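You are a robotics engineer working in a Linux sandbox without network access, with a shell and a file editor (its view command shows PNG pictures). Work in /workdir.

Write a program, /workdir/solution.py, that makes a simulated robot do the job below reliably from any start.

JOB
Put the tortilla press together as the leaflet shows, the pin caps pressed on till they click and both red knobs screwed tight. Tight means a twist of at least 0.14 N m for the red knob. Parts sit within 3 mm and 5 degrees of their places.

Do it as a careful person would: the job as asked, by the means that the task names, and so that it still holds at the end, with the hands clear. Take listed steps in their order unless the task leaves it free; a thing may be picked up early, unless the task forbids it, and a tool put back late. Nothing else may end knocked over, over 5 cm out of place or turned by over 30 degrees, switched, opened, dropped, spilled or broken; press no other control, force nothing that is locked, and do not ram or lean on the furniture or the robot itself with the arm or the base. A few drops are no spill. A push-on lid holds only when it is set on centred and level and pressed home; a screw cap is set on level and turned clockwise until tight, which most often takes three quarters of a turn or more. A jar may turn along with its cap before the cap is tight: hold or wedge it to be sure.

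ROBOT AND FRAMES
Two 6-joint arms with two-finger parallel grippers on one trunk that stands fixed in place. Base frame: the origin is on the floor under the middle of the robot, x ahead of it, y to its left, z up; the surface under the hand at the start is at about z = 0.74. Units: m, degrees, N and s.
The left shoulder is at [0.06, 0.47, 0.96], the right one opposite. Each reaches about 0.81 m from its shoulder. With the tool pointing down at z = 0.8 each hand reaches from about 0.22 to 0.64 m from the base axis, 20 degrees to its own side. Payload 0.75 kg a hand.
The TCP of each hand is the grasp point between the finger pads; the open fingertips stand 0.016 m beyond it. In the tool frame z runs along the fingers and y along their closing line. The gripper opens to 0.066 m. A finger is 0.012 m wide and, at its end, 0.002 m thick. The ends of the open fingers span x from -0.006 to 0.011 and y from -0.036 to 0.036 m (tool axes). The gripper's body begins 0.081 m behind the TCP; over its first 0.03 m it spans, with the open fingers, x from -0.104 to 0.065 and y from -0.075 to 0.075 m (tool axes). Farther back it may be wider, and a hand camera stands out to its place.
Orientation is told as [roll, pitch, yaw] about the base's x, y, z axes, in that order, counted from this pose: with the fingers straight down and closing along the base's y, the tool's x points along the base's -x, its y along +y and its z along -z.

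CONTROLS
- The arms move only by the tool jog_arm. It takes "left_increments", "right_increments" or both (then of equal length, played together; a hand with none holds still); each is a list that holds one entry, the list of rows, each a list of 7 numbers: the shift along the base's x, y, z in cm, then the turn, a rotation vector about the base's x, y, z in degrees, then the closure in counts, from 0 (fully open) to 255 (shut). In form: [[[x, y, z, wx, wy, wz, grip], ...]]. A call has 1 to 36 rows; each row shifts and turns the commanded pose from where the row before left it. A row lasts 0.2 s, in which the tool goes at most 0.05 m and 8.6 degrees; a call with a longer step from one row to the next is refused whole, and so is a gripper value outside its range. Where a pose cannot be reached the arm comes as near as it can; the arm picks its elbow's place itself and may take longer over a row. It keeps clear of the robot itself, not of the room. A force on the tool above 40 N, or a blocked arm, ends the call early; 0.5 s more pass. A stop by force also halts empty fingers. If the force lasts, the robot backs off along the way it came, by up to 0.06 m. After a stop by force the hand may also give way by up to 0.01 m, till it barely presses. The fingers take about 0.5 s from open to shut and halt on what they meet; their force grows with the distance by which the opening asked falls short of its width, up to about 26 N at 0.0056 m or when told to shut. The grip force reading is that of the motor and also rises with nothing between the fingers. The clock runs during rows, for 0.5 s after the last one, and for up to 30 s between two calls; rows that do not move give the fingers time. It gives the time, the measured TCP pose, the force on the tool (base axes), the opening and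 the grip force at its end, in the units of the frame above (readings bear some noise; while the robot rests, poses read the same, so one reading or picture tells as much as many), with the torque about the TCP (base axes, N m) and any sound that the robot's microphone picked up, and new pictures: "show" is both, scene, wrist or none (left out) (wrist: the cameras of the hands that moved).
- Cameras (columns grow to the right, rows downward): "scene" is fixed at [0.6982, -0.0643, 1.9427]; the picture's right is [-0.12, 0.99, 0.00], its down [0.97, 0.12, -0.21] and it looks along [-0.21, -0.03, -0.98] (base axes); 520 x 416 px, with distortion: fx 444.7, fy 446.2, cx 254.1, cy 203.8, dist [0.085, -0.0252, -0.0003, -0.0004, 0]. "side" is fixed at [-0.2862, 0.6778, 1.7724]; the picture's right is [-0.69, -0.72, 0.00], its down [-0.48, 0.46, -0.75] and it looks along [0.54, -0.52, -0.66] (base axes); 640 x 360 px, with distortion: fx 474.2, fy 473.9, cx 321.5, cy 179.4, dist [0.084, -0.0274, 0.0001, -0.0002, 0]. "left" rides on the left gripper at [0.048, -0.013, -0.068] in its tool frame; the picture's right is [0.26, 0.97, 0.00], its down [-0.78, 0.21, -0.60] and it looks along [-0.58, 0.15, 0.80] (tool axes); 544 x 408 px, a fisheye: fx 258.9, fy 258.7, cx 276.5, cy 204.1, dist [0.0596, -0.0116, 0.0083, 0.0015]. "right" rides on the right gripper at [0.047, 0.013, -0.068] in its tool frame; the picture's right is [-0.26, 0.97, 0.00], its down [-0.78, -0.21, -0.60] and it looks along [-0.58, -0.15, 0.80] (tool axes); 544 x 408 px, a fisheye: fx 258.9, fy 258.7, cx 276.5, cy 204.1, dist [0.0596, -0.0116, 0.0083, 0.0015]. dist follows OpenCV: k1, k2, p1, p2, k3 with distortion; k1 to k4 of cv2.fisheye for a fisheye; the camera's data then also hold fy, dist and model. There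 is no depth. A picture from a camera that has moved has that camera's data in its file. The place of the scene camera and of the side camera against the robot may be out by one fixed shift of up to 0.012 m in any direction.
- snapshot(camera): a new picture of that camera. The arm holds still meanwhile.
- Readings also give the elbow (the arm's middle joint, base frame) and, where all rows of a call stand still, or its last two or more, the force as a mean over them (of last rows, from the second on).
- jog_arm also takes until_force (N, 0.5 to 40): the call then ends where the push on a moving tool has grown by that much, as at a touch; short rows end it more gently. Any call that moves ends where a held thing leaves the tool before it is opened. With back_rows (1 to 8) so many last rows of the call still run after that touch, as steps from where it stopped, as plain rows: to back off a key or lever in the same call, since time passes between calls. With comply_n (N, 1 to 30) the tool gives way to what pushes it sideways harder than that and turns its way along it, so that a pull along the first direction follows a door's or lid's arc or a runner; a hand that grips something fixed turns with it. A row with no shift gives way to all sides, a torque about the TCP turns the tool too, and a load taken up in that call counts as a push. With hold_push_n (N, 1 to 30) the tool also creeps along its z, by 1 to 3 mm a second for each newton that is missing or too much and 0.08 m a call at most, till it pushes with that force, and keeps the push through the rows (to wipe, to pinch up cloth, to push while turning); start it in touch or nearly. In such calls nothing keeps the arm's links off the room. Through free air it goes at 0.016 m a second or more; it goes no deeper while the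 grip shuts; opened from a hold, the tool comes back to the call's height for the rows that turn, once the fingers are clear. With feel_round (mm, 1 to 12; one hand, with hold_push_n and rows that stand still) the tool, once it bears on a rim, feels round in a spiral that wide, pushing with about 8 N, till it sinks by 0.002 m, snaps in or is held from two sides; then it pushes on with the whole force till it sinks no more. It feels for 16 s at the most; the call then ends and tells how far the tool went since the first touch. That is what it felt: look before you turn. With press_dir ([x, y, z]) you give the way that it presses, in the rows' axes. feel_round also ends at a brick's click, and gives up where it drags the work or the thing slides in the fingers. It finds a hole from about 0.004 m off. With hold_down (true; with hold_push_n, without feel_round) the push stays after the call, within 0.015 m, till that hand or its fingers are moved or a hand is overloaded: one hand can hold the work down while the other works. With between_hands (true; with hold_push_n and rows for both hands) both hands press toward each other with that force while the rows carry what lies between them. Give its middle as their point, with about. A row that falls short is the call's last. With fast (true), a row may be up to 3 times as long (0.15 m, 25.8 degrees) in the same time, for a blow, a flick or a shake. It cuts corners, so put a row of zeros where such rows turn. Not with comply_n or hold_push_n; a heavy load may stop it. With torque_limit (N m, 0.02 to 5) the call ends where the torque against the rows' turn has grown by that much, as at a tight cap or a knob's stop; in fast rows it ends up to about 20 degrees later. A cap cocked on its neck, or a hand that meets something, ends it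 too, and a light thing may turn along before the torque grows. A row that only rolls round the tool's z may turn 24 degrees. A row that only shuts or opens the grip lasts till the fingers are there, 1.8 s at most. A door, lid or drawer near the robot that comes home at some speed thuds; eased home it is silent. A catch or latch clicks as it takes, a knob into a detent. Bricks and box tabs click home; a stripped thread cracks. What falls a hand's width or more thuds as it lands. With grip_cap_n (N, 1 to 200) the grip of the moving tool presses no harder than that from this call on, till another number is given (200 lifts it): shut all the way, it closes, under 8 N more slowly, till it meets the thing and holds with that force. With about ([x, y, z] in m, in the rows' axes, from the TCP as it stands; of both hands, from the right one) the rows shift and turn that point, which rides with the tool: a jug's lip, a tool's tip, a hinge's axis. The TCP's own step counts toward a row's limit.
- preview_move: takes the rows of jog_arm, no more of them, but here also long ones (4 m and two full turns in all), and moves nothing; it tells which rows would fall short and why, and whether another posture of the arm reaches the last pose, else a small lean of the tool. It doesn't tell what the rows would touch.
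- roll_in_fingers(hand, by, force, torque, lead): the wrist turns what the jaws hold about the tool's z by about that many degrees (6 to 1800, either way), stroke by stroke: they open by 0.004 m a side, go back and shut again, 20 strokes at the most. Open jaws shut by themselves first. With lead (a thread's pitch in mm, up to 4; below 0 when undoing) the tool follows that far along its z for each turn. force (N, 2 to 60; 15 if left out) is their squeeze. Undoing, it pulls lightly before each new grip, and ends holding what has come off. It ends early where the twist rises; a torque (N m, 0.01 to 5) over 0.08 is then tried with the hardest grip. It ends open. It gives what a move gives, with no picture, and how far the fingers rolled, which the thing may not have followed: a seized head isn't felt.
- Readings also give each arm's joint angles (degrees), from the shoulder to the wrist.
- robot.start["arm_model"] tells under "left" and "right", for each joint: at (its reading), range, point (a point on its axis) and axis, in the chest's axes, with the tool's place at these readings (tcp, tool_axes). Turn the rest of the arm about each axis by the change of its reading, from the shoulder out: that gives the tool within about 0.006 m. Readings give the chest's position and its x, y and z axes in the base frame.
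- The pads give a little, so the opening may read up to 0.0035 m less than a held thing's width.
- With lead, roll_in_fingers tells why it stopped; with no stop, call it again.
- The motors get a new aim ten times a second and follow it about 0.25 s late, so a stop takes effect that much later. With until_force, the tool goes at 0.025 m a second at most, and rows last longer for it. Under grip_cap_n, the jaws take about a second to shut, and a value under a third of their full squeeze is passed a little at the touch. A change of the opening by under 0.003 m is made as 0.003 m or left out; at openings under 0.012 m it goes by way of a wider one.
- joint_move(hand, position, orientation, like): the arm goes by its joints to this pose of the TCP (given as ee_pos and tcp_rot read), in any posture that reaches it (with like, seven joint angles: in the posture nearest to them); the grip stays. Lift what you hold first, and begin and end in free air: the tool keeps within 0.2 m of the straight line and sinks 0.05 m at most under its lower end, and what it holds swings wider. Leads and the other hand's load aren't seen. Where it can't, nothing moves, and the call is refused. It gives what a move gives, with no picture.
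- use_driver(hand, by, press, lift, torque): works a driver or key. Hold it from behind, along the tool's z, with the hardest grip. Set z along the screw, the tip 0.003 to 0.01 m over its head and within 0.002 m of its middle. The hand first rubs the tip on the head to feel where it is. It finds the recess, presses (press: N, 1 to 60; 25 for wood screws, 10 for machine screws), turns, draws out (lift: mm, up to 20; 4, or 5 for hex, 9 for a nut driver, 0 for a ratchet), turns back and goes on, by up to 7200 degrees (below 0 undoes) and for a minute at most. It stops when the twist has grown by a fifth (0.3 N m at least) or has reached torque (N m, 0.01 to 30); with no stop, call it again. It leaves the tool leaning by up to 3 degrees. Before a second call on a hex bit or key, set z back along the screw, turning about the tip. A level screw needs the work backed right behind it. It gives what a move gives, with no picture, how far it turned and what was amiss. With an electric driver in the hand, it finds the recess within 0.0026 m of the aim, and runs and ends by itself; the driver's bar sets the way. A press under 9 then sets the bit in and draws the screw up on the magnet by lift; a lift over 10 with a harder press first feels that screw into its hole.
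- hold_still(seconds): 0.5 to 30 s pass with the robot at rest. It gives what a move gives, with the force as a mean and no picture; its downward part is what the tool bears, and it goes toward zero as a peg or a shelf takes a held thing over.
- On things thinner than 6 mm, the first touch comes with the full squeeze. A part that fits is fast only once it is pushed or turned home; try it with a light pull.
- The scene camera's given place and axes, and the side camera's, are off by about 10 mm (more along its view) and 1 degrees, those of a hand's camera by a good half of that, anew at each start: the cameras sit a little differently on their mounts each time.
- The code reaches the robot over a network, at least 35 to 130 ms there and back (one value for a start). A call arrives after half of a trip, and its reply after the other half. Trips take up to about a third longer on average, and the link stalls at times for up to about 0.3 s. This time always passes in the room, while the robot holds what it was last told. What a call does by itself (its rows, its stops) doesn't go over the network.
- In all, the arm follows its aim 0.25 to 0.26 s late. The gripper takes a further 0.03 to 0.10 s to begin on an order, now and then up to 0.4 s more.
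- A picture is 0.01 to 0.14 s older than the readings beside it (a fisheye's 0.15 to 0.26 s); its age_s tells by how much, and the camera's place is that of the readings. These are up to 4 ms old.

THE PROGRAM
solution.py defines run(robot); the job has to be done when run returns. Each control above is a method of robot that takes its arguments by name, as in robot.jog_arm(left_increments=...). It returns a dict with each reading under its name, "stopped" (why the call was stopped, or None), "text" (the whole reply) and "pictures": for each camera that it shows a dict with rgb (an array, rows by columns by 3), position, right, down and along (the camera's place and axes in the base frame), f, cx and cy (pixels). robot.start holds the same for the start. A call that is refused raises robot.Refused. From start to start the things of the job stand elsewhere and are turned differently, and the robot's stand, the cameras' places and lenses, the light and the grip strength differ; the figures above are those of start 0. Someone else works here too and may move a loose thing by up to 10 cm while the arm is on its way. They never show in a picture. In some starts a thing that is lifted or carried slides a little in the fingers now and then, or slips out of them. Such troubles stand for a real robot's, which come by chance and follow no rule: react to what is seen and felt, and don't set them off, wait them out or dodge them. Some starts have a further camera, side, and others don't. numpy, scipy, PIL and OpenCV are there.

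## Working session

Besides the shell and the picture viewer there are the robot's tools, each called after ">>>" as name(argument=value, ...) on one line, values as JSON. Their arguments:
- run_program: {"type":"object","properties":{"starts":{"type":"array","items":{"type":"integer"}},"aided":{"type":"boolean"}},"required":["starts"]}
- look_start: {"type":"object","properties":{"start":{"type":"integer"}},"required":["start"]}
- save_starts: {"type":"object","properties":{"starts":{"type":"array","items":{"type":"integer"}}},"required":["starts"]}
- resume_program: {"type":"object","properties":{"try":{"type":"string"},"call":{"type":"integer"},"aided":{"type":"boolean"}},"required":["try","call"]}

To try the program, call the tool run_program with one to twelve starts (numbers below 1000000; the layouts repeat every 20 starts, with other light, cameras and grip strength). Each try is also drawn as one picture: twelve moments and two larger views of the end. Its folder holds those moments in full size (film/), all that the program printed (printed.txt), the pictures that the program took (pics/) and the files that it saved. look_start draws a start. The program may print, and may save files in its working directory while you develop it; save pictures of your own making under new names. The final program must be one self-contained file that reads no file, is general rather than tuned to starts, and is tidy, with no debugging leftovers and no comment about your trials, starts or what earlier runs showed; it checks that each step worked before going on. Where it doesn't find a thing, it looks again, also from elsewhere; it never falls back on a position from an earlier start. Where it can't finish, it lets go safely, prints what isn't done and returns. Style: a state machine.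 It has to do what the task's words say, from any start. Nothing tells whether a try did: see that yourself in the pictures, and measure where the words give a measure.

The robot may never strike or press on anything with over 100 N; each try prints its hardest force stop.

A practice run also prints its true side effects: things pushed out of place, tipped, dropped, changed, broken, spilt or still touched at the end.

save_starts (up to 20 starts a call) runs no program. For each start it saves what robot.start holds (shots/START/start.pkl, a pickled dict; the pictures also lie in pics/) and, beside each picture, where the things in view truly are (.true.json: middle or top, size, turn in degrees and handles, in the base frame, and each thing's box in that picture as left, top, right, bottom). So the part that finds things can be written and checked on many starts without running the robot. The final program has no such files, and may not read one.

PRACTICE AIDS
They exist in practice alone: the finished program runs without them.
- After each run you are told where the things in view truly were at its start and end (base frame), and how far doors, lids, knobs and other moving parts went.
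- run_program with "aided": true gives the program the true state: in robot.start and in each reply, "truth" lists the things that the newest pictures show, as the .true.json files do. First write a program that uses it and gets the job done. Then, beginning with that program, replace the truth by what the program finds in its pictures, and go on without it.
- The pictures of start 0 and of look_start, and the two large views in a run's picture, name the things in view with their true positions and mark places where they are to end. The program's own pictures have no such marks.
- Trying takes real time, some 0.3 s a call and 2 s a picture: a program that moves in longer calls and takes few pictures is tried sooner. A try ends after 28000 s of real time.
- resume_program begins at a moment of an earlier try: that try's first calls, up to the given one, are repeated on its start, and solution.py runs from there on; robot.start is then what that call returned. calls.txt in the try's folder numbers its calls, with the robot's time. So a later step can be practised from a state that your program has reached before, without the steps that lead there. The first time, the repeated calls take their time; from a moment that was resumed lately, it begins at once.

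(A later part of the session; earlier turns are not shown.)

View /workdir/v/a.png

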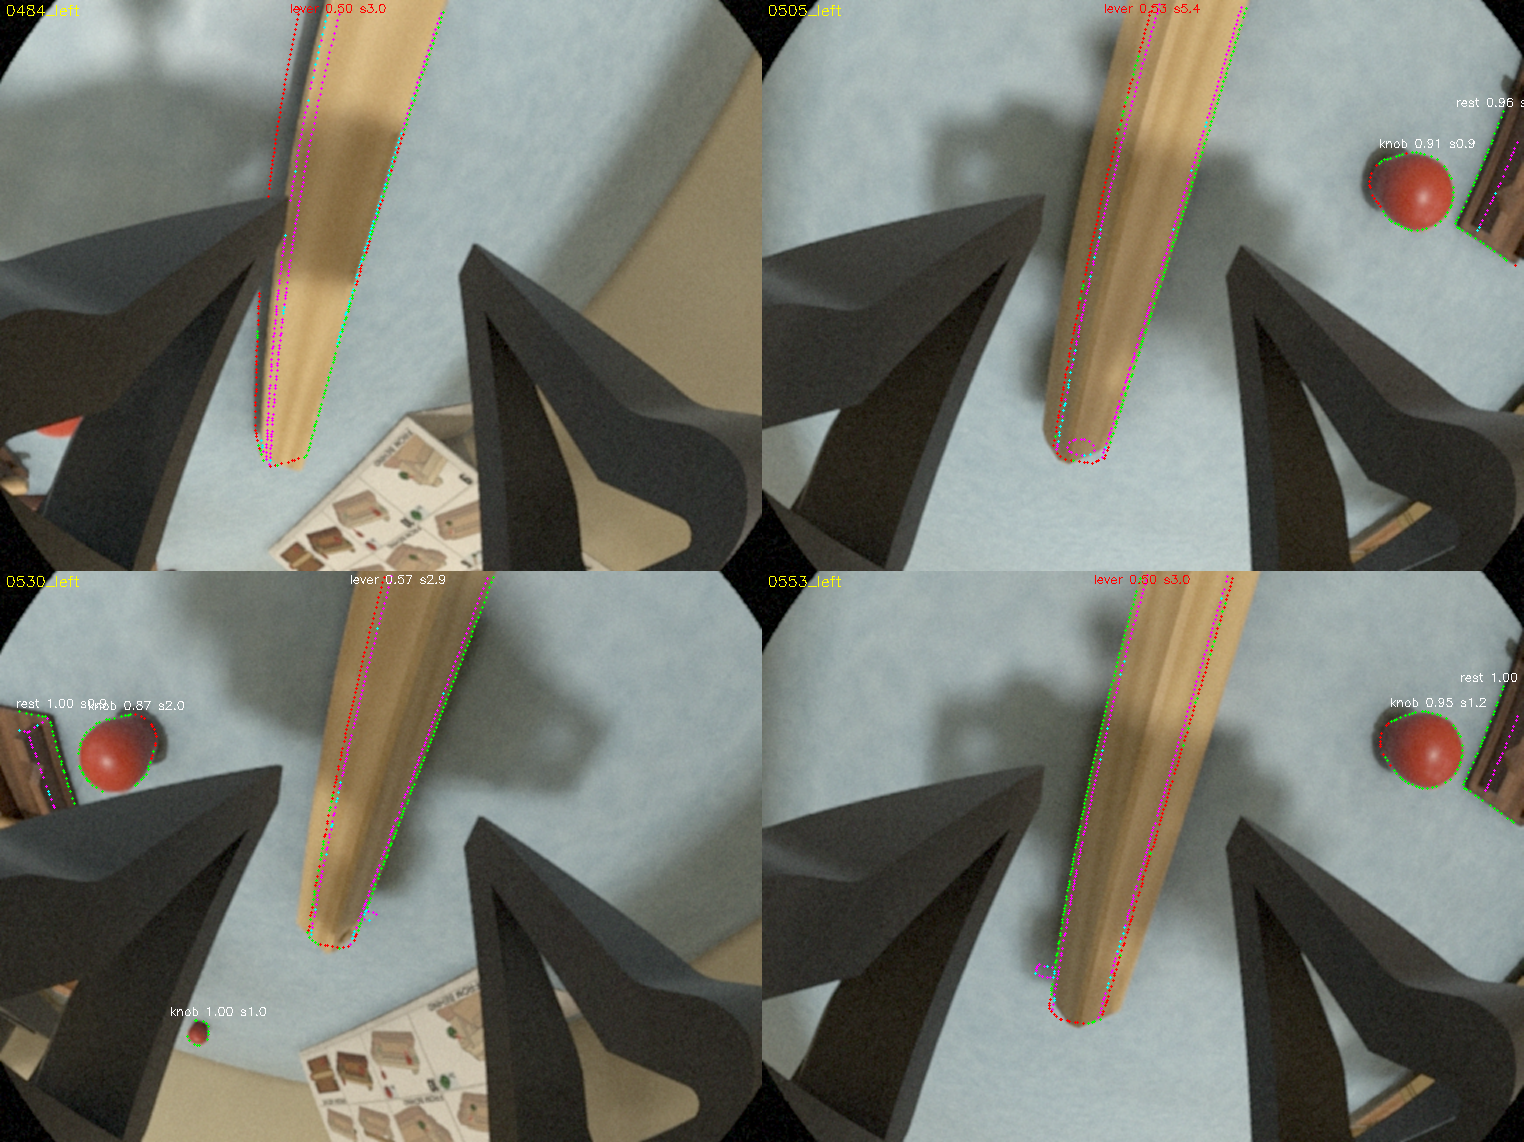

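```bash
cd /workdir && cat src/b_shapes.py src/e_search.py
```

```text
# ---------------------------------------------------------------- shapes of the parts, in mm

WOOD, RED, GREEN, PAPER, OTHER, CLOTH = range(6)


def prism(outline, low, high, axis=2):
    return np.vstack([np.insert(np.array(outline, float), axis, h, axis=1) for h in (low, high)])


def block(low, high):
    return np.array(list(itertools.product(*zip(low, high))), float)


def outline(left, right, low, high, below=0.0, above=0.0):
    """A rectangle with its lower and upper corners cut off."""
    lower = [(left, low + below), (left + below, low), (right - below, low), (right, low + below)]
    upper = [(right, high - above), (right - above, high), (left + above, high), (left, high - above)]
    return np.array(lower[:4 if below else 1] + ([] if below else lower[3:]) + (upper if above else upper[1:3]))


def board(profile, half_width, bevel=1.0):
    """A profile in the x-z plane, drawn out along y, with bevelled edges."""
    along = unit(np.roll(profile, -1, 0) - profile)
    inward = np.c_[-along[:, 1], along[:, 0]]
    before = np.roll(inward, 1, 0)
    inner = profile + bevel * (inward + before) / (1 + np.sum(inward * before, 1, keepdims=True))
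    return np.vstack([prism(profile, bevel - half_width, half_width - bevel, 1),
                      prism(inner, -half_width, half_width, 1)])


def lathe(profile, axis, centre=(0, 0, 0), sides=24):
    """A solid of (position, radius) pairs around one axis."""
    a = (np.arange(sides) + 0.5) * 2 * math.pi / sides
    return np.vstack([np.insert(r * np.c_[np.cos(a), np.sin(a)], axis, h, axis=1) for h, r in profile]) + centre


def spread(count):
    return (np.arange(count) * 0.618034 + 0.3) % 1


class Shape:
    """A union of convex pieces, with samples of its edges and of its surface."""

    def __init__(self, pieces, material=None, holes=(), boxes=None, step=1.0, skin=90, rounded=False):
        self.material, self.holes, self.step = material, holes, step / 1000
        self.pieces = [v / 1000 for v, _ in pieces]
        self.colours = [c for _, c in pieces]
        hulls = [ConvexHull(v) for v in self.pieces]
        self.planes = [h.equations[np.unique(h.equations.round(5), axis=0, return_index=True)[1]] for h in hulls]
        self.balls = np.array([self.ball(v) for v in self.pieces])
        self.bound = self.ball(np.vstack(self.pieces))
        spans = np.array(boxes) / 1000 if boxes else np.array([(v.min(0), v.max(0)) for v in self.pieces])
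        self.boxes = [(s.mean(0), (s[1] - s[0]) / 2) for s in spans]
        self.boxed = boxes is not None or all(len(p) < 20 for p in self.planes) and material != "paper"
        if material:
            self.sample_edges(hulls, holes)
            self.sample_skin(hulls, skin)
            self.smooth |= rounded
            self.points = np.vstack([self.skin, self.P[self.rank < 150 / len(self.P)]])

    @staticmethod
    def ball(points):
        centre = (points.min(0) + points.max(0)) / 2
        return np.r_[centre, norm(points - centre, axis=1).max()]

    def sample_edges(self, hulls, holes):
        rows = []
        for hull, colour in zip(hulls, self.colours):
            normals = hull.equations[:, :3]
            for i, k in itertools.product(range(len(normals)), range(3)):
                j = hull.neighbors[i, k]
                if j > i and normals[i] @ normals[j] < 0.9999:
                    a, b = hull.points[np.delete(hull.simplices[i], k)]
                    n = max(1, round(norm(b - a) / self.step))
                    same = np.r_[unit(b - a), normals[i], normals[j], colour]
                    rows.append(np.c_[np.linspace(a, b, 2 * n + 1)[1::2], np.tile(same, (n, 1))])
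        E = np.vstack(rows)
        for one, two in ((slice(6, 9), slice(9, 12)), (slice(9, 12), slice(6, 9))):
            n1, n2 = E[:, one], E[:, two]
            onward = unit(n2 - n1 * np.sum(n1 * n2, 1, keepdims=True))
            E = E[~self.inside(E[:, :3] + 2e-4 * onward - 2e-5 * n1) & ~self.inside(E[:, :3] + 2e-4 * n1 - 2e-5 * onward)]
        solid = len(E)
        for centre, normal, radius, colour in holes:
            ring = unit(lathe([(0, 1)], int(np.argmax(np.abs(normal))), sides=round(6.28e-3 * radius / self.step)))
            same = np.tile(np.r_[normal, normal, colour], (len(ring), 1))
            E = np.vstack([E, np.c_[(centre + ring * radius) / 1000, np.cross(normal, ring), same]])
        self.P, self.T, self.A, self.B = E[:, :3], E[:, 3:6], E[:, 6:9], E[:, 9:12]
        self.colour, self.rank = E[:, 12].astype(int), spread(len(E))
        self.mark = (np.arange(len(E)) >= solid) | (self.colour == OTHER)
        self.smooth = (np.sum(self.A * self.B, 1) > 0.8) & (np.arange(len(E)) < solid)

    def sample_skin(self, hulls, count):
        faces = np.vstack([h.points[h.simplices] for h in hulls])
        normals = np.vstack([h.equations[:, :3] for h in hulls])
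        colours = np.concatenate([[c] * len(h.simplices) for h, c in zip(hulls, self.colours)])
        area = norm(np.cross(faces[:, 1] - faces[:, 0], faces[:, 2] - faces[:, 0]), axis=1) / 2
        rng = np.random.default_rng(0)
        pick = rng.choice(len(area), 20 * count, p=area / area.sum())
        points = np.einsum("ij,ijk->ik", rng.dirichlet(np.ones(3), len(pick)), faces[pick])
        outer = ~self.inside(points + 1e-4 * normals[pick])
        points, pick = points[outer], pick[outer]
        both, chosen, gap = np.c_[points, normals[pick] * 0.15 * self.bound[3]], [], np.inf
        for _ in range(count):
            chosen.append(np.argmax(gap))
            gap = np.minimum(gap, norm(both - both[chosen[-1]], axis=1))
        owner = np.argmin(norm(both[:, None] - both[chosen], axis=2), 1)
        share = np.bincount(owner, minlength=count) * area.sum() / len(outer)
        self.skin, self.skin_colour = points[chosen], colours[pick[chosen]]
        self.skin_area = normals[pick[chosen]] * share[:, None]

    def inside(self, points):
        return np.any([(points @ p[:, :3].T + p[:, 3]).max(1) < 0 for p in self.planes], 0)

    def distance(self, points):
        """Signed distance of points from the shape, on the safe side."""
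        if not self.boxed:
            return np.min([(points @ p[:, :3].T + p[:, 3]).max(1) for p in self.planes], 0)
        gaps = [np.abs(points - centre) - half for centre, half in self.boxes]
        return np.min([norm(np.maximum(g, 0), axis=1) + np.minimum(g.max(1), 0) for g in gaps], 0)

    def cast(self, origin, rays):
        """Distance along each unit ray to the shape; infinite where it misses."""
        found = np.full(len(rays), np.inf)
        to = self.balls[:, :3] - origin
        ahead = rays @ to.T
        near = (np.sum(to * to, 1) - np.maximum(ahead, 0) ** 2 < self.balls[:, 3] ** 2)
        for k in np.flatnonzero(near.any(0)):
            planes, which = self.planes[k], np.flatnonzero(near[:, k])
            slope = rays[which] @ planes[:, :3].T
            t = -(planes[:, :3] @ origin + planes[:, 3]) / np.where(np.abs(slope) < 1e-12, 1e-12, slope)
            enter, leave = np.where(slope < 0, t, 0).max(1), np.where(slope < 0, np.inf, t).min(1)
            found[which] = np.minimum(found[which], np.where(np.maximum(enter, 0) < leave, enter, np.inf))
        return found


SLOT_X, SLOT_Y, BASE_TOP = 109.7, 26.5, 31.5
PLATE_STUD, LEVER_STUD = np.array([-55.5, -58, 18]), np.array([120, 0, 28])


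def base_shape():
    pieces, inner = [], 94.7
    for low, high, half, flare in ((0, 12, 10.6, 2), (12, BASE_TOP, 6.5, 3)):
        pieces.append(block((-inner, -90, low), (inner, 90, high)))
        a, b = SLOT_Y - half, SLOT_Y + half
        tongue = [(inner, a), (124, a), (130, a - flare), (inner, -a), (124, -a), (130, flare - a)]
        cheek = [(inner, b), (124, b), (130, b + flare), (130, 82), (122, 90), (inner, 90)]
        pieces += [prism(np.array(tongue) * (sx, 1), low, high) for sx in (1, -1)]
        pieces += [prism(np.array(cheek) * s, low, high) for s in itertools.product((1, -1), repeat=2)]
    boxes = [((-inner, -90, 0), (inner, 90, BASE_TOP))]
    boxes += [((-130, a, 0), (130, b, BASE_TOP)) for a, b in ((-90, -33), (-20, 20), (33, 90))]
    return Shape([(v, WOOD) for v in pieces], "base", boxes=boxes, step=2, skin=220)


def bores(x, z, half_width):
    return [(np.array([x, s * half_width, z]), s * Y, 7.0, WOOD) for s in (1, -1)]


def stud(at):
    return lathe([(0, 2.7), (10, 2.7)], 2, at, 12)


def upright_shape(height):
    pieces = [board(outline(-15, 15, 0, 11), 10), board(outline(-15, 15, 9, 34.5), 6),
              board(outline(-15, 15, 32.5, height, above=6), 10)]
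    return Shape([(v, WOOD) for v in pieces], "pale", bores(0, height - 18, 10), skin=140,
                 boxes=[((-15, -10, 0), (15, 10, height))])


def studded(pieces, at, material, holes, skin, T=np.eye(4)):
    """The plate or the lever, with the stud for its knob."""
    pieces = [(apply(T, v), WOOD) for v in pieces] + [(apply(T, stud(at)), OTHER)]
    holes = [(apply(T, centre), T[:3, :3] @ normal, *more) for centre, normal, *more in holes]
    return Shape(pieces, material, holes, step=1.5, skin=skin, boxes=[(v.min(0), v.max(0)) for v, _ in pieces])


def lever_shape(quarters):
    """The lever as it lies when it has rolled by so many quarter turns; its origin stays on the table."""
    T = frame(Z * (14, 15, 19.3, 15)[quarters], turn(Y, -2.25 * (quarters == 2)) @ turn(X, 90 * quarters)) @ frame(-14 * Z)
    return studded([board(outline(-140.5, 140.5, 0, 28, 6, 6), 15, 2)], LEVER_STUD, "pale", bores(-126, 14, 15), 200, T)


def plate_shape():
    angles = np.radians(np.arange(4)[:, None] * 90 + np.arange(0, 91, 30))
    corners = 75 * np.array([(1, 1), (-1, 1), (-1, -1), (1, -1)])[:, None] + 10 * np.dstack([np.cos(angles), np.sin(angles)])
    slab = board(corners.reshape(-1, 2), 9, 2)[:, [0, 2, 1]] + 9 * Z
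    rib = board(np.array([(-70, 15), (85, 15), (85, 46), (-64, 46), (-70, 40)]), 15)
    tongue = board(np.array([(75, 18.5), (119, 18.5), (125, 24.5), (125, 40), (119, 46), (75, 46)]), 15)
    return studded([slab, rib, tongue], PLATE_STUD, "plate", bores(110, 32, 15), 260)


CAP_PROFILE = [(h, r / math.cos(math.pi / 8)) for h, r in ((-9, 10.1), (-8.1, 11), (8.1, 11), (9, 10.1))]
KNOB_PROFILE = [(0, 10.7), (17.5, 16.9), (26, 16.5), (32, 12.9), (36, 6.8)]
LEVERS = [lever_shape(quarters) for quarters in range(4)]
SHAPES = {
    "leaflet": Shape([(prism([(-97, 0), (55, 265), (97, 0)], -210, 210, 1), PAPER)], "paper", step=4, skin=200),
    "base": base_shape(),
    "plate": plate_shape(),
    "lever": LEVERS[0],
    "rest": Shape([(block((-37.5, -55, 0), (37.5, 55, 16)), WOOD)], "rest", step=2,
                  boxes=[((-37.5, -55, 0), (37.5, 55, 22))]),
    "tall": upright_shape(110),
    "short": upright_shape(82),
    "pin": Shape([(lathe([(-6, 11), (6, 11)], 0), GREEN), (lathe([(6, 5), (90.5, 5), (93, 3)], 0), WOOD)], "dowel"),
    "cap": Shape([(lathe(CAP_PROFILE, 0, sides=8), GREEN)], "green", [(np.array([-9, 0, 0]), -X, 7.0, GREEN)],
                 [((-9, -11, -11), (9, 11, 11))], step=0.7, skin=70),
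    "knob": Shape([(lathe(KNOB_PROFILE, 2), RED)], "red", [(np.zeros(3), -Z, 3.5, RED)], skin=70, rounded=True),
}

FINGER = [np.vstack([block((-0.5, 0.3, 18.5), (7.5, 2.7, 19)), block((-20, 4, -33), (19.5, 22.5, -32.5)),
                     block((-26, 7, -55), (18, 27, -49))]),
          lathe([(7, 10.5), (27, 10.5)], 1, (17.5, 0, -50.5), 12), block((-23, 7, -81), (20, 27, -55))]
FINGERS = [Shape([(v * (1, side, 1), OTHER) for v in FINGER]) for side in (1, -1)]
PALM = Shape([(block(*span), OTHER) for span in (
    ((-22, -76, -102), (20, 76, -76)), ((-40, -28, -225), (25, 28, -100)), ((-106, -30, -138), (-40, 30, -93)),
    ((20, -26, -95), (65, 26, -68)))])
LINK = Shape([(block((-30, -30, -25), (30, 30, 325)), OTHER)])
STAND = Shape([(block((-400, -700, 690), (177, 700, 833)), OTHER)])
SHELF = Shape([(block((630, 220, 1190), (930, 800, 1330)), OTHER)])
ROOM = [(STAND, np.eye(4)), (SHELF, np.eye(4))]
BERTHS = {kind: Shape([(block((-19, -14, 0), (19, 14, height + 4)), OTHER)]) for kind, height in (("tall", 110), ("short", 82))}


# ---------------------------------------------------------------- finding parts

def lying(height, axis, degrees):
    return frame((0, 0, height / 1000), turn(axis, degrees))


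RESTS = {kind: [np.eye(4)] for kind in SHAPES}
RESTS["cap"] = [lying(11, X, 0), lying(9, Y, 90), lying(9, Y, -90)]
RESTS["pin"] = [lying(10.6, Y, 3.8)]
RESTS["knob"] += [lying(18.5, Y, 95), lying(9.5, Y, 71), lying(36, Y, 180)]
for name in ("tall", "short"):
    RESTS[name] += [lying(10, X, 90), lying(15, Y, 90)]
PIN_PLACES = [frame((-0.046, y, 0.021)) for y in (0.028, -0.028)]
TABLE_AREA = (0.18, 0.9, -0.62, 0.6)
TABLE_TOP = Shape([(block((x, y, -1), (x + 195, y + 230, 0)), OTHER)
                   for x in range(160, 930, 195) for y in range(-630, 700, 230)])


class View:
    """What speaks for and against a part of each colour at each pixel, leaving out what is explained already."""

    def __init__(self, world, picture):
        world.set_state(picture.state)
        self.picture, self.eye = picture, world.cameras[picture.camera].pose()
        self.known = picture.valid * self.cover(TABLE_TOP, frame(Z * TABLE))
        if picture.camera not in SIDES:
            self.known *= 1 - self.cover(SHELF, np.eye(4))
        for side in SIDES:
            for shape, T in world.arm_shapes(side):
                if side != picture.camera or shape in FINGERS:
                    self.known *= 1 - self.cover(shape, T)
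        maps = picture.maps
        self.against = np.maximum.reduce([maps[CLOTH]] + [0.5 * m for m in maps[:OTHER]])
        self.claims = [m.copy() for m in maps[:OTHER]]
        for part in world.parts:
            if part.known:
                self.explain(part.shape, part.pose())

    def cover(self, shape, T):
        return cv2.dilate(self.picture.silhouette(shape, inv(self.eye) @ T), np.ones((5, 5)))

    def explain(self, shape, T):
        free = 1 - self.cover(shape, T)
        self.against = self.against * free
        for colour in range(OTHER) if PAPER in shape.colours else {WOOD, *shape.colours} - {OTHER}:
            self.claims[colour] *= free

    def votes(self, colour):
        claim = self.claims[colour]
        return (claim - self.against * (1 - claim)) * self.known


def evidence(views, shape, rest, spots, count=None):
    """For each (x, y, z, yaw): the area that the shape would explain in all views, less what speaks against it,
    the area that is judged at all, and the area that it would cover."""
    spin_z = spin(2, spots[:, 3]).astype(np.float32).swapaxes(1, 2)
    points = apply(rest, shape.skin[:count]).astype(np.float32) @ spin_z + spots[:, None, :3].astype(np.float32)
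    areas = (shape.skin_area[:count] @ rest[:3, :3].T).astype(np.float32) @ spin_z
    colours, total = shape.skin_colour[:count], np.zeros((3, len(spots)))
    for view in views:
        eye = view.eye.astype(np.float32)
        sight = points - eye[:3, 3]
        facing = np.maximum(-np.einsum("nmk,nmk->nm", areas, sight), 0) / np.sqrt(np.einsum("nmk,nmk->nm", sight, sight))
        uv = view.picture.project(sight @ eye[:3, :3])
        for colour in set(colours) - {OTHER}:
            mine = colours == colour
            votes = sample(view.maps[colour], uv[:, mine])
            total[0] += np.sum(votes * facing[:, mine], 1)
            total[1] += np.sum(np.abs(votes) * facing[:, mine], 1)
        total[2] += facing.sum(1) / len(views)
    return total


def search(views, shape, rests, area, floor, rng):
    """The pose of a shape at rest within (x0, x1, y0, y1) that explains the most: (pose, score, purity, views)."""
    for view in views:
        view.maps = {c: view.votes(c) for c in set(shape.colours) - {OTHER}}
    size = min(max(shape.bound[3] / 8, 0.005), 0.015)
    grid = np.stack(np.meshgrid(np.arange(*area[:2], size), np.arange(*area[2:], size)), -1)
    best, colour = (None, 0.0, 0.0, 0.0), shape.colours[0]
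    for rest in rests:
        middle = apply(rest, np.median(shape.skin[shape.skin_colour == colour], 0))
        rest = shifted(rest, -middle * (1, 1, 0))
        seeds = np.dstack([grid, floor(grid) + middle[2]])
        votes = sum(sample(v.maps[colour], v.picture.project(apply(inv(v.eye), seeds))) for v in views)
        seeds = seeds[votes > min(0.6, 0.4 * votes.max() + 0.1)] - Z * middle[2]
        if not len(seeds):
            continue
        turns = int(np.clip(9000 / len(seeds), 3, 24))
        spots = np.c_[np.repeat(seeds, turns, 0), spread(turns * len(seeds)) * 2 * math.pi][rng.permutation(turns * len(seeds))[:12000]]
        spots = spots[np.argsort(-evidence(views, shape, rest, spots, 24)[0])[:60]]
        spots = np.vstack([spots + (0, 0, 0, k * math.pi / 2) for k in range(4)])
        for scale in (1.0, 0.6, 0.35, 0.2, 0.0):
            score, judged, covered = evidence(views, shape, rest, spots)
            top = np.argsort(-score)[:16]
            if scale:
                noise = rng.normal(size=(240, 4)) * (size, size, 0, min(0.5, 2 * size / shape.bound[3])) * scale
                spots = np.vstack([spots[top], np.repeat(spots[top], 15, 0) + noise])
        k = top[0]
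        if score[k] > best[1]:
            best = (frame(spots[k, :3], spin(2, spots[k, 3])) @ rest, score[k], score[k] / judged[k], judged[k] / covered[k])
    return best


class Finder:
    """Finds parts in a set of pictures and enters them in the world."""

    TURNS = {"plate": (0, 90, 180, 270), "tall": (0, 45, 90, 135), "short": (0, 45, 90, 135), "cap": (0, 90, 180, 270)}

    def __init__(self, world, pictures):
        self.world, self.pictures, self.now = world, pictures, world.state
        for picture in pictures:
            picture.develop()
        self.renew()

    def renew(self):
        self.views = [View(self.world, p) for p in self.pictures]
        self.world.set_state(self.now)

    def each_picture(self):
        for picture in self.pictures:
            self.world.set_state(picture.state)
            yield picture
        self.world.set_state(self.now)

    def floor(self, xy, below):
        """Height of what a loose part would rest on: the table, or one of the broad parts below."""
        height = np.full(xy.shape[:-1], TABLE)
        for part in below:
            T, (centre, half) = part.pose(), part.shape.boxes[0]
            over = np.all(np.abs((xy - T[:2, 3]) @ T[:2, :2]) < (0.13 if part.kind == "base" else half[0], half[1]), -1)
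            height = np.where(over, np.maximum(height, T[2, 3] + centre[2] + half[2]), height)
        return height

    def candidate(self, kind, area=TABLE_AREA, fallen=False, rests=None):
        below = [p for p in self.world.parts if fallen and p.known and p.kind in ("base", "plate")]
        T, score, purity, seen = search(self.views, SHAPES[kind], rests or RESTS[kind][:None if fallen else 1], area,
                                        lambda xy: self.floor(xy, below), self.world.rng)
        note("candidate", kind, None if T is None else T[:3, 3], "%.4f %.2f %.2f" % (score, purity, seen))  #D
        return (T, score) if purity > (0.4 if kind in ("cap", "knob") else 0.6) and seen > 0.45 else (None, 0.0)

    def judge(self, part, T):
        """How well the part's edges, and its holes and studs, would agree with all the pictures at the pose T."""
        world, total = self.world, np.zeros(2)
        turning = float(np.clip(0.5 / part.shape.bound[3], 3, 10))
        if part.kind == "knob" and T[2, 2] < 0.9:
            world.put(part, None, T, *[about(T[:3, 2] * 0.02, 0, sigmas((3, 3, 1.5), 12))] * 2)
        else:
            world.put(part, None, T, sigmas((3, 3, 0.4), (0.3, 0.3, 0.01 if part.kind == "knob" else turning)))
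        for picture in self.each_picture():
            edges = world.measure(picture, part)
            if edges:
                total += edges.score, mark_contrast(picture, part.shape, edges.pose, world.scene_from(picture.camera, [part]))
        part.known = False
        return total

    def enter(self, guesses):
        """Enter the best of these guesses (part, pose, whether at its ordinary rest), turned the likeliest way."""
        options = []
        for part, T, ordinary in guesses:
            middle = apply(T, part.shape.bound[:3] * (part.kind != "plate"))
            turns = self.TURNS.get(part.kind, (0,)) if ordinary else (0, 180)
            options += [(part, turned(T, Z, a, middle), 1.25 if ordinary else 1.0) for a in turns]
        part, T, _ = max(options, key=lambda option: self.judge(*option[:2]) @ (1, 40) * option[2])
        self.judge(part, T)
        part.known, part.certainty = True, 0.0
        self.refine([part])
        for view in self.views:
            view.explain(part.shape, part.pose())
        return part

    def tell_roll(self, lever, T):
        """Give a fallen lever the shape that suits the side it lies on. Returns its pose."""
        def score(option):
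            lever.shape, pose = option
            return self.judge(lever, pose) @ (1, 40)

        lever.shape, T = max(itertools.product(LEVERS, (T, T @ frame(R=turn(Z, 180)))), key=score)
        note("roll", LEVERS.index(lever.shape))  #D
        return T

    def refine(self, parts):
        for picture in self.each_picture():
            self.world.observe(picture, parts, trust=True)

    def calibrate(self, base):
        """Learn the offsets of the arms and cameras from the base. A false first fit would mislead the later ones,
        so each picture of a camera goes first once, and the order that explains the most edges counts."""
        world = self.world
        for camera in ("scene", *SIDES):
            own, start, results = [p for p in self.pictures if p.camera == camera], world.save(), []
            for first in range(len(own)):
                world.restore(start)
                fits = []
                for picture in own[first:] + own[:first]:
                    world.set_state(picture.state)
                    fits += world.observe(picture, [base], trust=True).values()
                results.append((sum(edges.score for edges in fits if edges.taken), world.save()))
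            note("calibrate", camera, [round(r[0]) for r in results])  #D
            world.restore(max(results, key=lambda result: result[0])[1])
        world.set_state(self.now)

    def find(self, kinds, area=TABLE_AREA, fallen=False):
        """Find as many of the missing parts of these look-alike kinds as the pictures show."""
        while True:
            missing = list({p.kind: p for p in self.world.parts if p.kind in kinds and not p.known}.values())
            found = [(p, *self.candidate(p.kind, area, fallen)) for p in missing]
            part, T, _ = max(found, key=lambda c: c[2], default=[None] * 3)
            if T is None:
                return
            if fallen and part.kind == "lever":
                T = self.tell_roll(part, T)
            guesses = [(p, T, True) for p in missing]
            if fallen and len(RESTS[part.kind]) > 1:
                x, y, _ = apply(T, part.shape.bound[:3])
                spot = x - 0.03, x + 0.03, y - 0.03, y + 0.03
                nearby = [(p, self.candidate(p.kind, spot, True, [rest])[0], k == 0) for p in missing for k, rest in enumerate(RESTS[p.kind])]
                guesses = [guess for guess in nearby if guess[1] is not None] or guesses
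            self.enter(guesses)

    def find_pins_on_rest(self):
        rest = self.world.of_kind("rest")[0]
        for pin in self.world.of_kind("pin"):
            if rest.known and not pin.known:
                places = [rest.pose() @ frame(R=turn(Z, a)) @ place for a in (0, 180) for place in PIN_PLACES]
                for view in self.views:
                    view.maps = {GREEN: view.votes(GREEN), WOOD: np.zeros_like(view.known)}
                spots = np.array([(*T[:3, 3], math.radians(heading(T[:3, 0]))) for T in places])
                score, judged, _ = evidence(self.views, pin.shape, np.eye(4), spots)
                if score.max() > 1e-4 and score.max() > 0.3 * judged[np.argmax(score)]:
                    self.enter([(pin, places[np.argmax(score)], True)])

    def find_all(self, area=TABLE_AREA, fallen=False):
        for kinds in ("leaflet", "base", "plate", "lever", "rest", "knob", "pin", "tall short", "knob", "cap"):
            if kinds == "pin":
                self.find_pins_on_rest()
            self.find(kinds.split(), area, fallen)
```

```bash
cd /workdir && cat src/g_plan.py
```

```text
# ---------------------------------------------------------------- planning

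NEVER = 1000.0
PLATE_MIDDLE = np.array([0.008, 0, 0.015])
LOOSE = ("plate", "lever", "tall", "short", "pin", "knob", "cap")


class Grasp:
    """A way to hold a part: the tool's pose in the part's frame. Only some are fit for mounting the part."""

    def __init__(self, point, closing, lean, width, cost, mounts=True, tilt=0):
        z = turn(closing, lean) @ -Z
        R = turn(X, tilt) @ np.c_[np.cross(closing, z), closing, z]
        self.point, self.width, self.cost, self.mounts = np.array(point) / 1000, width / 1000, cost, mounts
        self.tool = frame(self.point - R @ CONTACT, R)


def both_ways(*values):
    return sorted({*values, *(-v for v in values)})


def upright_grasps(*heights):
    """The last ones are for an upright that has fallen over, and keep the fingertips off the table."""
    holds = ((X, 30, 0), (Y, 20, 3))
    return [Grasp((0, 0, height), closing, lean, width, cost + 1.5 * k + (lean / 30) ** 2, abs(lean) < 50)
            for closing, width, cost in holds for k, height in enumerate(heights) for lean in both_ways(0, 15, 25, 35, 45, 55, 65)
            ] + [Grasp(Z * heights[0] + 4 * np.sign(lean) * np.cross(closing, Z), closing, lean, width, 6, False)
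                 for closing, width, _ in holds for lean in both_ways(45, 55, 65)]


def bar_grasps(point, mounts=True):
    return [Grasp(point, Y * s, lean, 30, (lean / 22) ** 2 + 3 * (not mounts), mounts)
            for s in (1, -1) for lean in both_ways(0, 10, 20, 30, 40)]


def drag_grasps(places, height, tilts=(0, 10, 20)):
    """Along a bar that stays on the table; the hand may also tilt across it, to reach farther."""
    return [Grasp((x, 0, height + 4 * (abs(tilt) > 20)), Y * s, lean, 31 + abs(tilt) / 7, (lean / 25) ** 2 + abs(tilt) / 4, False, tilt)
            for x in places for s in (1, -1) for lean in both_ways(0, 20, 40) for tilt in both_ways(*tilts)]


def axial_grasps(point, toward):
    """For parts that are pushed home along their x axis: the hand leans that way."""
    return [Grasp(point, Y * s, -toward * lean * s, 22, ((lean - 32) / 12) ** 2 if lean > 22 else 1, lean > 22)
            for s in (1, -1) for lean in (-45, -20, 0, 15, 26, 32, 39, 48)]


def knob_grasps():
    """The last ones are for a knob that lies on its side or stands on its head."""
    return ([Grasp((-2, 0, 22), Y, 0, 34, 0)]
            + [Grasp((lean / 40, 0, 22 + abs(lean) / 14), Y, lean, 34, (lean / 22) ** 2, False) for lean in both_ways(18, 35, 43, 48, 51)]
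            + [Grasp((0, 0, 20), Y, lean, 34, 3, False) for lean in both_ways(80, 132, 138, 144)])


GRASPS = {
    "tall": upright_grasps(62, 88), "short": upright_grasps(57),
    "plate": bar_grasps((7, 0, 30)), "lever": bar_grasps((1, 0, 14)) + bar_grasps((1, 0, 22), False),
    "pin": axial_grasps((-2, 0, 0), 1),
    "cap": axial_grasps((3, 0, 0), -1) + [Grasp((-3, 0, 0), Y * s, -lean * s, 22, 3, False) for s in (1, -1) for lean in (45, 55)],
    "knob": knob_grasps(),
}
DRAG_GRASPS = {
    "base": [Grasp((x, 0, 26), Y * s, lean, 40, (lean / 15) ** 2) for x in (118, -118) for s in (1, -1) for lean in both_ways(0, 15, 25)],
    "plate": drag_grasps((-45, 9, 65), 34),
    "lever": drag_grasps((-110, -60, 0, 60, 100), 17, (0, 10, 20, 29)),
}
DRAG_FORCES = {"base": 6.0, "plate": 3.5, "lever": 0.5}
ALIKE = {kind: np.array([frame(R=turn(axis, 360 * k / count)) for k in range(count)]) for kind, axis, count in (
    ("tall", Z, 2), ("short", Z, 2), ("plate", Z, 1), ("lever", Z, 1), ("pin", X, 24), ("cap", X, 8), ("knob", Z, 30))}


def backed(T, distance):
    """Tool poses drawn back, half along the fingers and half upward."""
    T = np.array(T)
    T[..., :3, 3] += unit(Z - T[..., :3, 2]) * distance
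    return T


def lifted(T, height):
    T = np.array(T)
    T[..., 2, 3] += height
    return T


def strain(chain, q):
    """How awkward postures are."""
    margin = chain.margin(q)
    return np.where(margin < -4, NEVER, (np.maximum(20 - margin, 0) / 10) ** 2 + 4 * np.maximum(-margin, 0))


def crowding(gap, least=0.001):
    return np.where(gap < least, NEVER, np.maximum(0.012 - gap, 0) * 200)


class Station:
    """Where a part is taken or put: `ways` holds, for each variant, the part's poses from its rest to free air.
    `costs` tells for each side, grasp and variant how well it suits. The heavy plate may load a shoulder with
    `most_moment` at the most. The fingers close about level, unless the part is to be `tipped` over."""

    def __init__(self, world, kind, ways, extra=0.0, cost=0.0, sides=SIDES, most_moment=np.inf, tipped=False):
        self.world, self.kind, self.ways, self.cost, self.tipped, self.checked = world, kind, ways, cost, tipped, False
        tools = ways[None] @ np.array([g.tool for g in GRASPS[kind]])[:, None, None]
        tools = np.concatenate([backed(tools[:, :, :1], 0.05), tools], 2)
        slant = np.abs(tools[:, :, 1, 2, 1]) * (not tipped)
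        level = slant < 0.3
        self.costs, self.q = np.full((2,) + level.shape, NEVER), np.zeros((2,) + tools.shape[:3] + (6,))
        for k, side in enumerate(SIDES):
            if side in sides:
                chain = world.chains[side]
                self.q[k, level] = chain.solve(tools[level])
                smooth = np.abs(np.diff(self.q[k], axis=2)).max((2, 3)) < 1.0
                cost = strain(chain, self.q[k]).max(2) + extra + 10 * slant
                if kind == "plate":
                    moment = chain.moment(self.q[k, :, :, 1], np.array([[apply(inv(g.tool), PLATE_MIDDLE)] for g in GRASPS[kind]]))
                    cost += np.where(moment > most_moment, NEVER, 5 * np.maximum(moment - 15, 0))
                self.costs[k] = np.where(level & smooth, cost, NEVER)

    @classmethod
    def resting(cls, world, kind, T, skews=(0,), **options):
        """A free-standing part. With skews, it may also be taken askew, and may turn as the fingers shut."""
        middle = apply(T, SHAPES[kind].bound[:3])
        poses = np.vstack([turned(T, Z, skew, middle) @ ALIKE[kind] for skew in skews])
        extra = np.repeat(np.abs(skews) * 0.3, len(ALIKE[kind]))
        return cls(world, kind, np.stack([poses, lifted(poses, 0.03)], 1), extra, **options)

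    def check(self, ignore):
        """Add what the surroundings cost."""
        for k, side in enumerate(SIDES):
            obstacles = Obstacles(self.world, side, ignore, other_arm=False)
            for g, grasp in enumerate(GRASPS[self.kind]):
                live = self.costs[k, g] < NEVER
                if live.any():
                    q = self.q[k, g, live]
                    gap = obstacles.of_arm(q.reshape(-1, 6), grasp.width + 0.016).reshape(len(q), -1)
                    self.costs[k, g, live] += crowding(gap.min(1))
        self.checked = True
        return self

    def mounting(self):
        """What it costs each side and grasp to mount the part here."""
        return self.costs.min(2) + [g.cost if g.mounts or self.tipped else NEVER for g in GRASPS[self.kind]]


class Carry:
    """One trip of a part in a hand: how it is taken, and to which poses it is brought."""

    def __init__(self, part, side, grasp, taken, way, mounts, cost):
        self.part, self.side, self.grasp, self.taken = part, side, grasp, taken
        self.way, self.mounts, self.cost = way, mounts, cost


class Drag:
    """A part's slide over the table through some poses, with the loose parts that are in the way."""

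    def __init__(self, part, side, grasp, poses, blockers, cost):
        self.part, self.side, self.grasp, self.poses, self.blockers, self.cost = part, side, grasp, poses, blockers, cost


class Planner:
    """Plans how parts get to their seats, by way of free places on the table where one grasp won't do.
    `reserved` is room to be kept free; `whim` is how freely it strays from the best grasp."""

    def __init__(self, world):
        self.world, self.rng = world, world.rng
        self.reserved, self.whim, self.most_moment = [], 0.2, 16.0

    def free_places(self, part, nearby=False, count=140):
        """Places on the table for a part. A fallen knob may have to be laid on its side before it can be stood up."""
        world, rests = self.world, RESTS[part.kind][:1 + bool(part.kind == "knob" and part.pose()[2, 2] < 0.9)]
        xy = self.rng.uniform((0.22, -0.56), (0.66, 0.56), (900, 2))
        xy[::3] = self.rng.uniform((0.22, -0.2), (0.5, 0.2), (300, 2))
        yaws = self.rng.uniform(0, 360, len(xy))
        if nearby:
            xy = part.pose()[:2, 3] + self.rng.normal(size=xy.shape) * 0.11
            yaws = heading(part.pose()[:3, 0]) + self.rng.normal(size=len(xy)) * 40
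        poses = np.array([flat(x, y, yaw) @ rest for (x, y), yaw, rest in zip(xy, yaws, itertools.cycle(rests))])
        points = carried(poses, part.shape.points[::max(1, len(part.shape.points) // 60)])
        gap = Obstacles(world, "left", [part], other_arm=False).of_points(points, table=False)
        room = Obstacles(world, "left", world.parts, False, self.reserved).of_points(points, table=False)
        good = np.flatnonzero((gap > 0.022) & (room > 0.008) & (points[..., 1].max(1) < 0.58))[:count * len(rests)]
        fees = (0.05 - gap) * 200 + (0.05 - room) * 80 + self.rng.uniform(0, 0.5, len(gap))
        fees += 30 if part.kind in ("pin", "plate") else 6 + 20 * (poses[:, 2, 2] < rests[0][2, 2] - 0.1)
        return [Station.resting(world, part.kind, poses[i], cost=fees[i], most_moment=self.most_moment) for i in good]

    def tipping(self, lever):
        """Where a lever that lies on a wrong side can be set on a long edge, rolled toward the right side."""
        places, quarters = sorted(self.free_places(lever), key=lambda p: p.cost)[:60], LEVERS.index(lever.shape)
        rolls = [lying(23, X, degrees) @ frame(-Z * 0.0145) for degrees in (-57, 57)[quarters == 3:1 + (quarters > 1)]]
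        ways = np.array([place.ways[0] @ roll for place in places for roll in rolls])
        return Station(self.world, "lever", ways, np.repeat([p.cost for p in places], len(rolls)), tipped=True).check([lever])

    def carry(self, part, seat, ignore=(), aside=False):
        """The next trip toward the seat, or None. With `aside` the part is only to be put out of the way."""
        kind, ignore = part.kind, [part, *ignore]
        grasps, square = GRASPS[kind], len(ALIKE[kind])
        skews = (0, *both_ways(12, 22, 34, 45)) if kind in ("tall", "short") and part.pose()[2, 2] > 0.9 else (0,)
        origin = Station.resting(self.world, kind, part.pose(), skews, most_moment=self.most_moment).check(ignore)
        holding, mounting = np.array([g.cost for g in grasps]), seat.mounting() + self.rng.uniform(0, self.whim, len(grasps))
        direct = origin.costs[:, :, :square].min(2) + mounting + NEVER * aside
        places = self.free_places(part) if direct.min() > 9 and origin.costs.min() < NEVER else []
        chain, cost = [], direct.min()
        choice = np.unravel_index(np.argmin(direct), direct.shape)
        while places:
            trip = self.by_way_of(places, origin.costs.min(2), holding, mounting, aside)
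            unchecked = [p for p in trip[1] if not p.checked]
            if trip[0] >= cost:
                break
            if not unchecked:
                cost, chain, choice = trip
                break
            for place in unchecked:
                place.check(ignore)
        note("carry", kind, "cost %.1f" % cost, "direct %.1f" % direct.min(), choice, [p.ways[0, 0, :2, 3] for p in chain])  #D
        if cost >= NEVER:
            return None
        goal, variant = chain[0] if chain else seat, np.argmin(origin.costs[choice][:None if chain else square])
        return Carry(part, SIDES[choice[0]], grasps[choice[1]], inv(part.pose()) @ origin.ways[variant, 0],
                     goal.ways[np.argmin(goal.costs[choice])], not chain, cost)

    def hold(self, part, sides):
        """The best way to take hold of a part that is in its seat: (side, grasp, turn of the part)."""
        grasps, station = GRASPS[part.kind], Station.resting(self.world, part.kind, part.pose(), sides=sides).check([part])
        costs = station.mounting() + self.rng.uniform(0, self.whim, len(grasps))
        choice = np.unravel_index(np.argmin(costs), costs.shape)
        if costs[choice] >= NEVER:
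            raise Trouble(f"no hand can get at the {part.kind}")
        return SIDES[choice[0]], grasps[choice[1]], inv(part.pose()) @ station.ways[np.argmin(station.costs[choice]), 0]

    def way_down(self, arm):
        """The poses by which a hand can put what it holds on a free place."""
        choice = SIDES.index(arm.side), GRASPS[arm.held.kind].index(arm.grasp)
        places = sorted(self.free_places(arm.held), key=lambda p: p.cost + p.costs[choice].min())
        for place in places[:25]:
            place.check([arm.held])
        place = min(places[:25], key=lambda p: p.cost + p.costs[choice].min(), default=None)
        if place is None or place.costs[choice].min() >= NEVER:
            raise Trouble(f"there is no place to put the {arm.held.kind} down")
        return place.ways[np.argmin(place.costs[choice])]

    def haul(self, part, seat):
        """A drag to a free place from which the part can be taken to the seat, or None."""
        places = self.free_places(part, nearby=True) + self.free_places(part)
        goals = [(p.ways[0, 0], p.cost + (p.costs.min(2) + seat.mounting()).min() + 20 * norm((p.ways[0, 0] - part.pose())[:3, 3]))
                 for p in places]
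        goals = [goal for goal in sorted(goals, key=lambda goal: goal[1])[:25] if goal[1] < NEVER]
        return self.drag(part, goals, 1200) if goals else None

    @staticmethod
    def by_way_of(places, taking, holding, mounting, aside):
        """The cheapest way over one or two of the places: (cost, places, first side and grasp)."""
        at = np.array([p.costs.min(2).ravel() for p in places])
        fees, hold = np.array([p.cost for p in places]), np.tile(holding, 2) * 0.5
        last = fees + np.minimum((at + mounting.ravel()).min(1), 60 if aside else NEVER)
        onward = at + hold + last[:, None]
        second = fees + (at + onward.min(0)).min(1)
        first = at + hold + np.minimum(last, second)[:, None] + taking.ravel()
        p, g = np.unravel_index(np.argmin(first), first.shape)
        chain = [places[p]]
        if second[p] < last[p]:
            chain.append(places[np.argmin(onward[:, np.argmin(at[p] + onward.min(0))])])
        return first[p, g], chain, np.unravel_index(g, taking.shape)

    def loose_parts(self):
        return [p for p in self.world.parts if p.known and p.kind in LOOSE and p.parent is None]

    def gap(self, part, poses, shape):
        """How near a shape comes to a part in any of these poses."""
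        return Obstacles(self.world, "left", (), False, only=part).of_points(carried(poses, shape.points), table=False).min()

    def drag(self, part, goals, tries=600):
        """The best way found to slide a part to one of the (pose, cost) goals, or None."""
        world, start, u = self.world, part.pose(), np.linspace(0, 1, 13)
        others, options = [p for p in self.loose_parts() if p is not part], []
        holds = [(side, grasp) for side, chain in world.chains.items() for grasp in DRAG_GRASPS[part.kind]
                 if chain.margin(chain.solve(np.array([start @ grasp.tool, backed(start @ grasp.tool, 0.055)]))).min() > 0]
        for _ in range(tries * bool(holds)):
            (goal, fee), (side, grasp) = goals[self.rng.integers(len(goals))], holds[self.rng.integers(len(holds))]
            a, b = apply(start, grasp.point), apply(goal, grasp.point)
            bulge = self.rng.normal(size=3) * (0.2, 0.2, 0) * norm(b - a)
            held = a + u[:, None] * (b - a) + (4 * u * (1 - u))[:, None] * bulge
            swing = wrap(heading(goal[:3, 0]) - heading(start[:3, 0])) * (u + self.rng.uniform(-0.8, 0.8) * u * (1 - u))
            poses = np.tile(np.eye(4), (len(u), 1, 1))
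            poses[:, :3, :3] = spin(2, np.radians(swing)) @ start[:3, :3]
            poses[:, :3, 3] = held - poses[:, :3, :3] @ grasp.point
            fee += grasp.cost + 12 * twisting(poses, grasp.point, part.shape.bound[3]) + abs(swing[-1]) / 45
            q = world.chains[side].solve(np.vstack([backed(poses[:1] @ grasp.tool, 0.05), poses @ grasp.tool]))
            cost = fee + strain(world.chains[side], q).max()
            if cost < NEVER and np.abs(np.diff(q, axis=0)).max() < 1:
                options.append((cost, side, grasp, poses, q))
        best = None
        note("drag options", part.kind, len(goals), len(holds), len(options))  #D
        for cost, side, grasp, poses, q in sorted(options, key=lambda o: o[0])[:120]:
            if best and cost > best.cost:
                break
            rim = carried(poses, part.shape.P[part.shape.rank < 220 / len(part.shape.P)])

            def gaps(obstacles):
                return np.minimum(obstacles.of_points(rim, table=False), obstacles.of_arm(q[1:], grasp.width + 0.01, table=False))

            fixed = gaps(Obstacles(world, side, [part, *others], other_arm=False))
            if fixed.min() > min(0.012, fixed[0] - 0.001):
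                near = [(p, gaps(Obstacles(world, side, other_arm=False, only=p))) for p in others]
                blockers = [p for p, gap in near if gap.min() < min(0.016, max(gap[0] - 0.001, 0.005))]
                cost += 100 * max(0.04 - fixed[3:].min(), 0) + sum(9 if p.shape.bound[3] > 0.1 else 3 for p in blockers)
                if not best or cost < best.cost:
                    best = Drag(part, side, grasp, poses, blockers, cost)
        return best

    def viewpoint(self, arm, targets, toward=None, distance=0.17, extra=()):
        """A pose from which the hand's camera sees these points, if possible from the direction `toward`:
        (cost, pose)."""
        world, count, targets = self.world, 500, np.atleast_2d(targets)
        tools = np.array([frame(R=tool_axes(*angles)) for angles in self.rng.uniform((-180, -20, -25), (180, 60, 25), (count, 3))])
        sight = tools[:, :3, :3] @ unit(np.array([-0.3, 0.08 * arm.sign, 1]))
        far = distance * self.rng.uniform(0.85, 1.2, count) * np.where(np.arange(count) % 3, 1, 1.7)
        eyes = targets.mean(0) - sight * far[:, None]
        tools[:, :3, 3] = eyes - tools[:, :3, :3] @ world.cameras[arm.side].local[:3, 3]
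        q = arm.chain.solve(tools)
        cost = 0.5 * strain(arm.chain, q) + 4 * far / distance + 0.4 * np.abs(q - arm.posture()).max(1)
        if toward is not None:
            cost += 8 * (1 + sight @ unit(toward))
        order = [k for k in np.argsort(cost)[:80] if cost[k] < 100]
        if not order:
            return NEVER, None
        obstacles = Obstacles(world, arm.side, extra=extra)
        gaps = obstacles.of_arm(q[order], arm.opening, arm.load())
        for k, gap in zip(order, gaps):
            view = frame(-eyes[k])
            rays = targets - eyes[k]
            hits = cast_all([(s, view @ T) for s, T in obstacles.solids], unit(rays))[0]
            cost[k] += NEVER * (gap < 0.022) + 10 * np.mean(hits < norm(rays, axis=1) - 0.012)
        k = min(order, key=lambda k: cost[k])
        return cost[k], tools[k]


def twisting(poses, point, radius):
    """The hardest twist on the fingers while a flat thing slides along these poses, as a share of its worst."""
    shift = np.diff(poses[:, :2, 3], axis=0)
    swing = np.diff(np.unwrap(np.arctan2(poses[:, 1, 0], poses[:, 0, 0]))) * radius
    arm = (poses[:-1, :3, :3] @ point)[:, :2] / radius
    moment = swing - (arm[:, 0] * shift[:, 1] - arm[:, 1] * shift[:, 0])
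    return np.max(np.abs(moment) / (np.hypot(norm(shift, axis=1), swing) + 1e-6))
```

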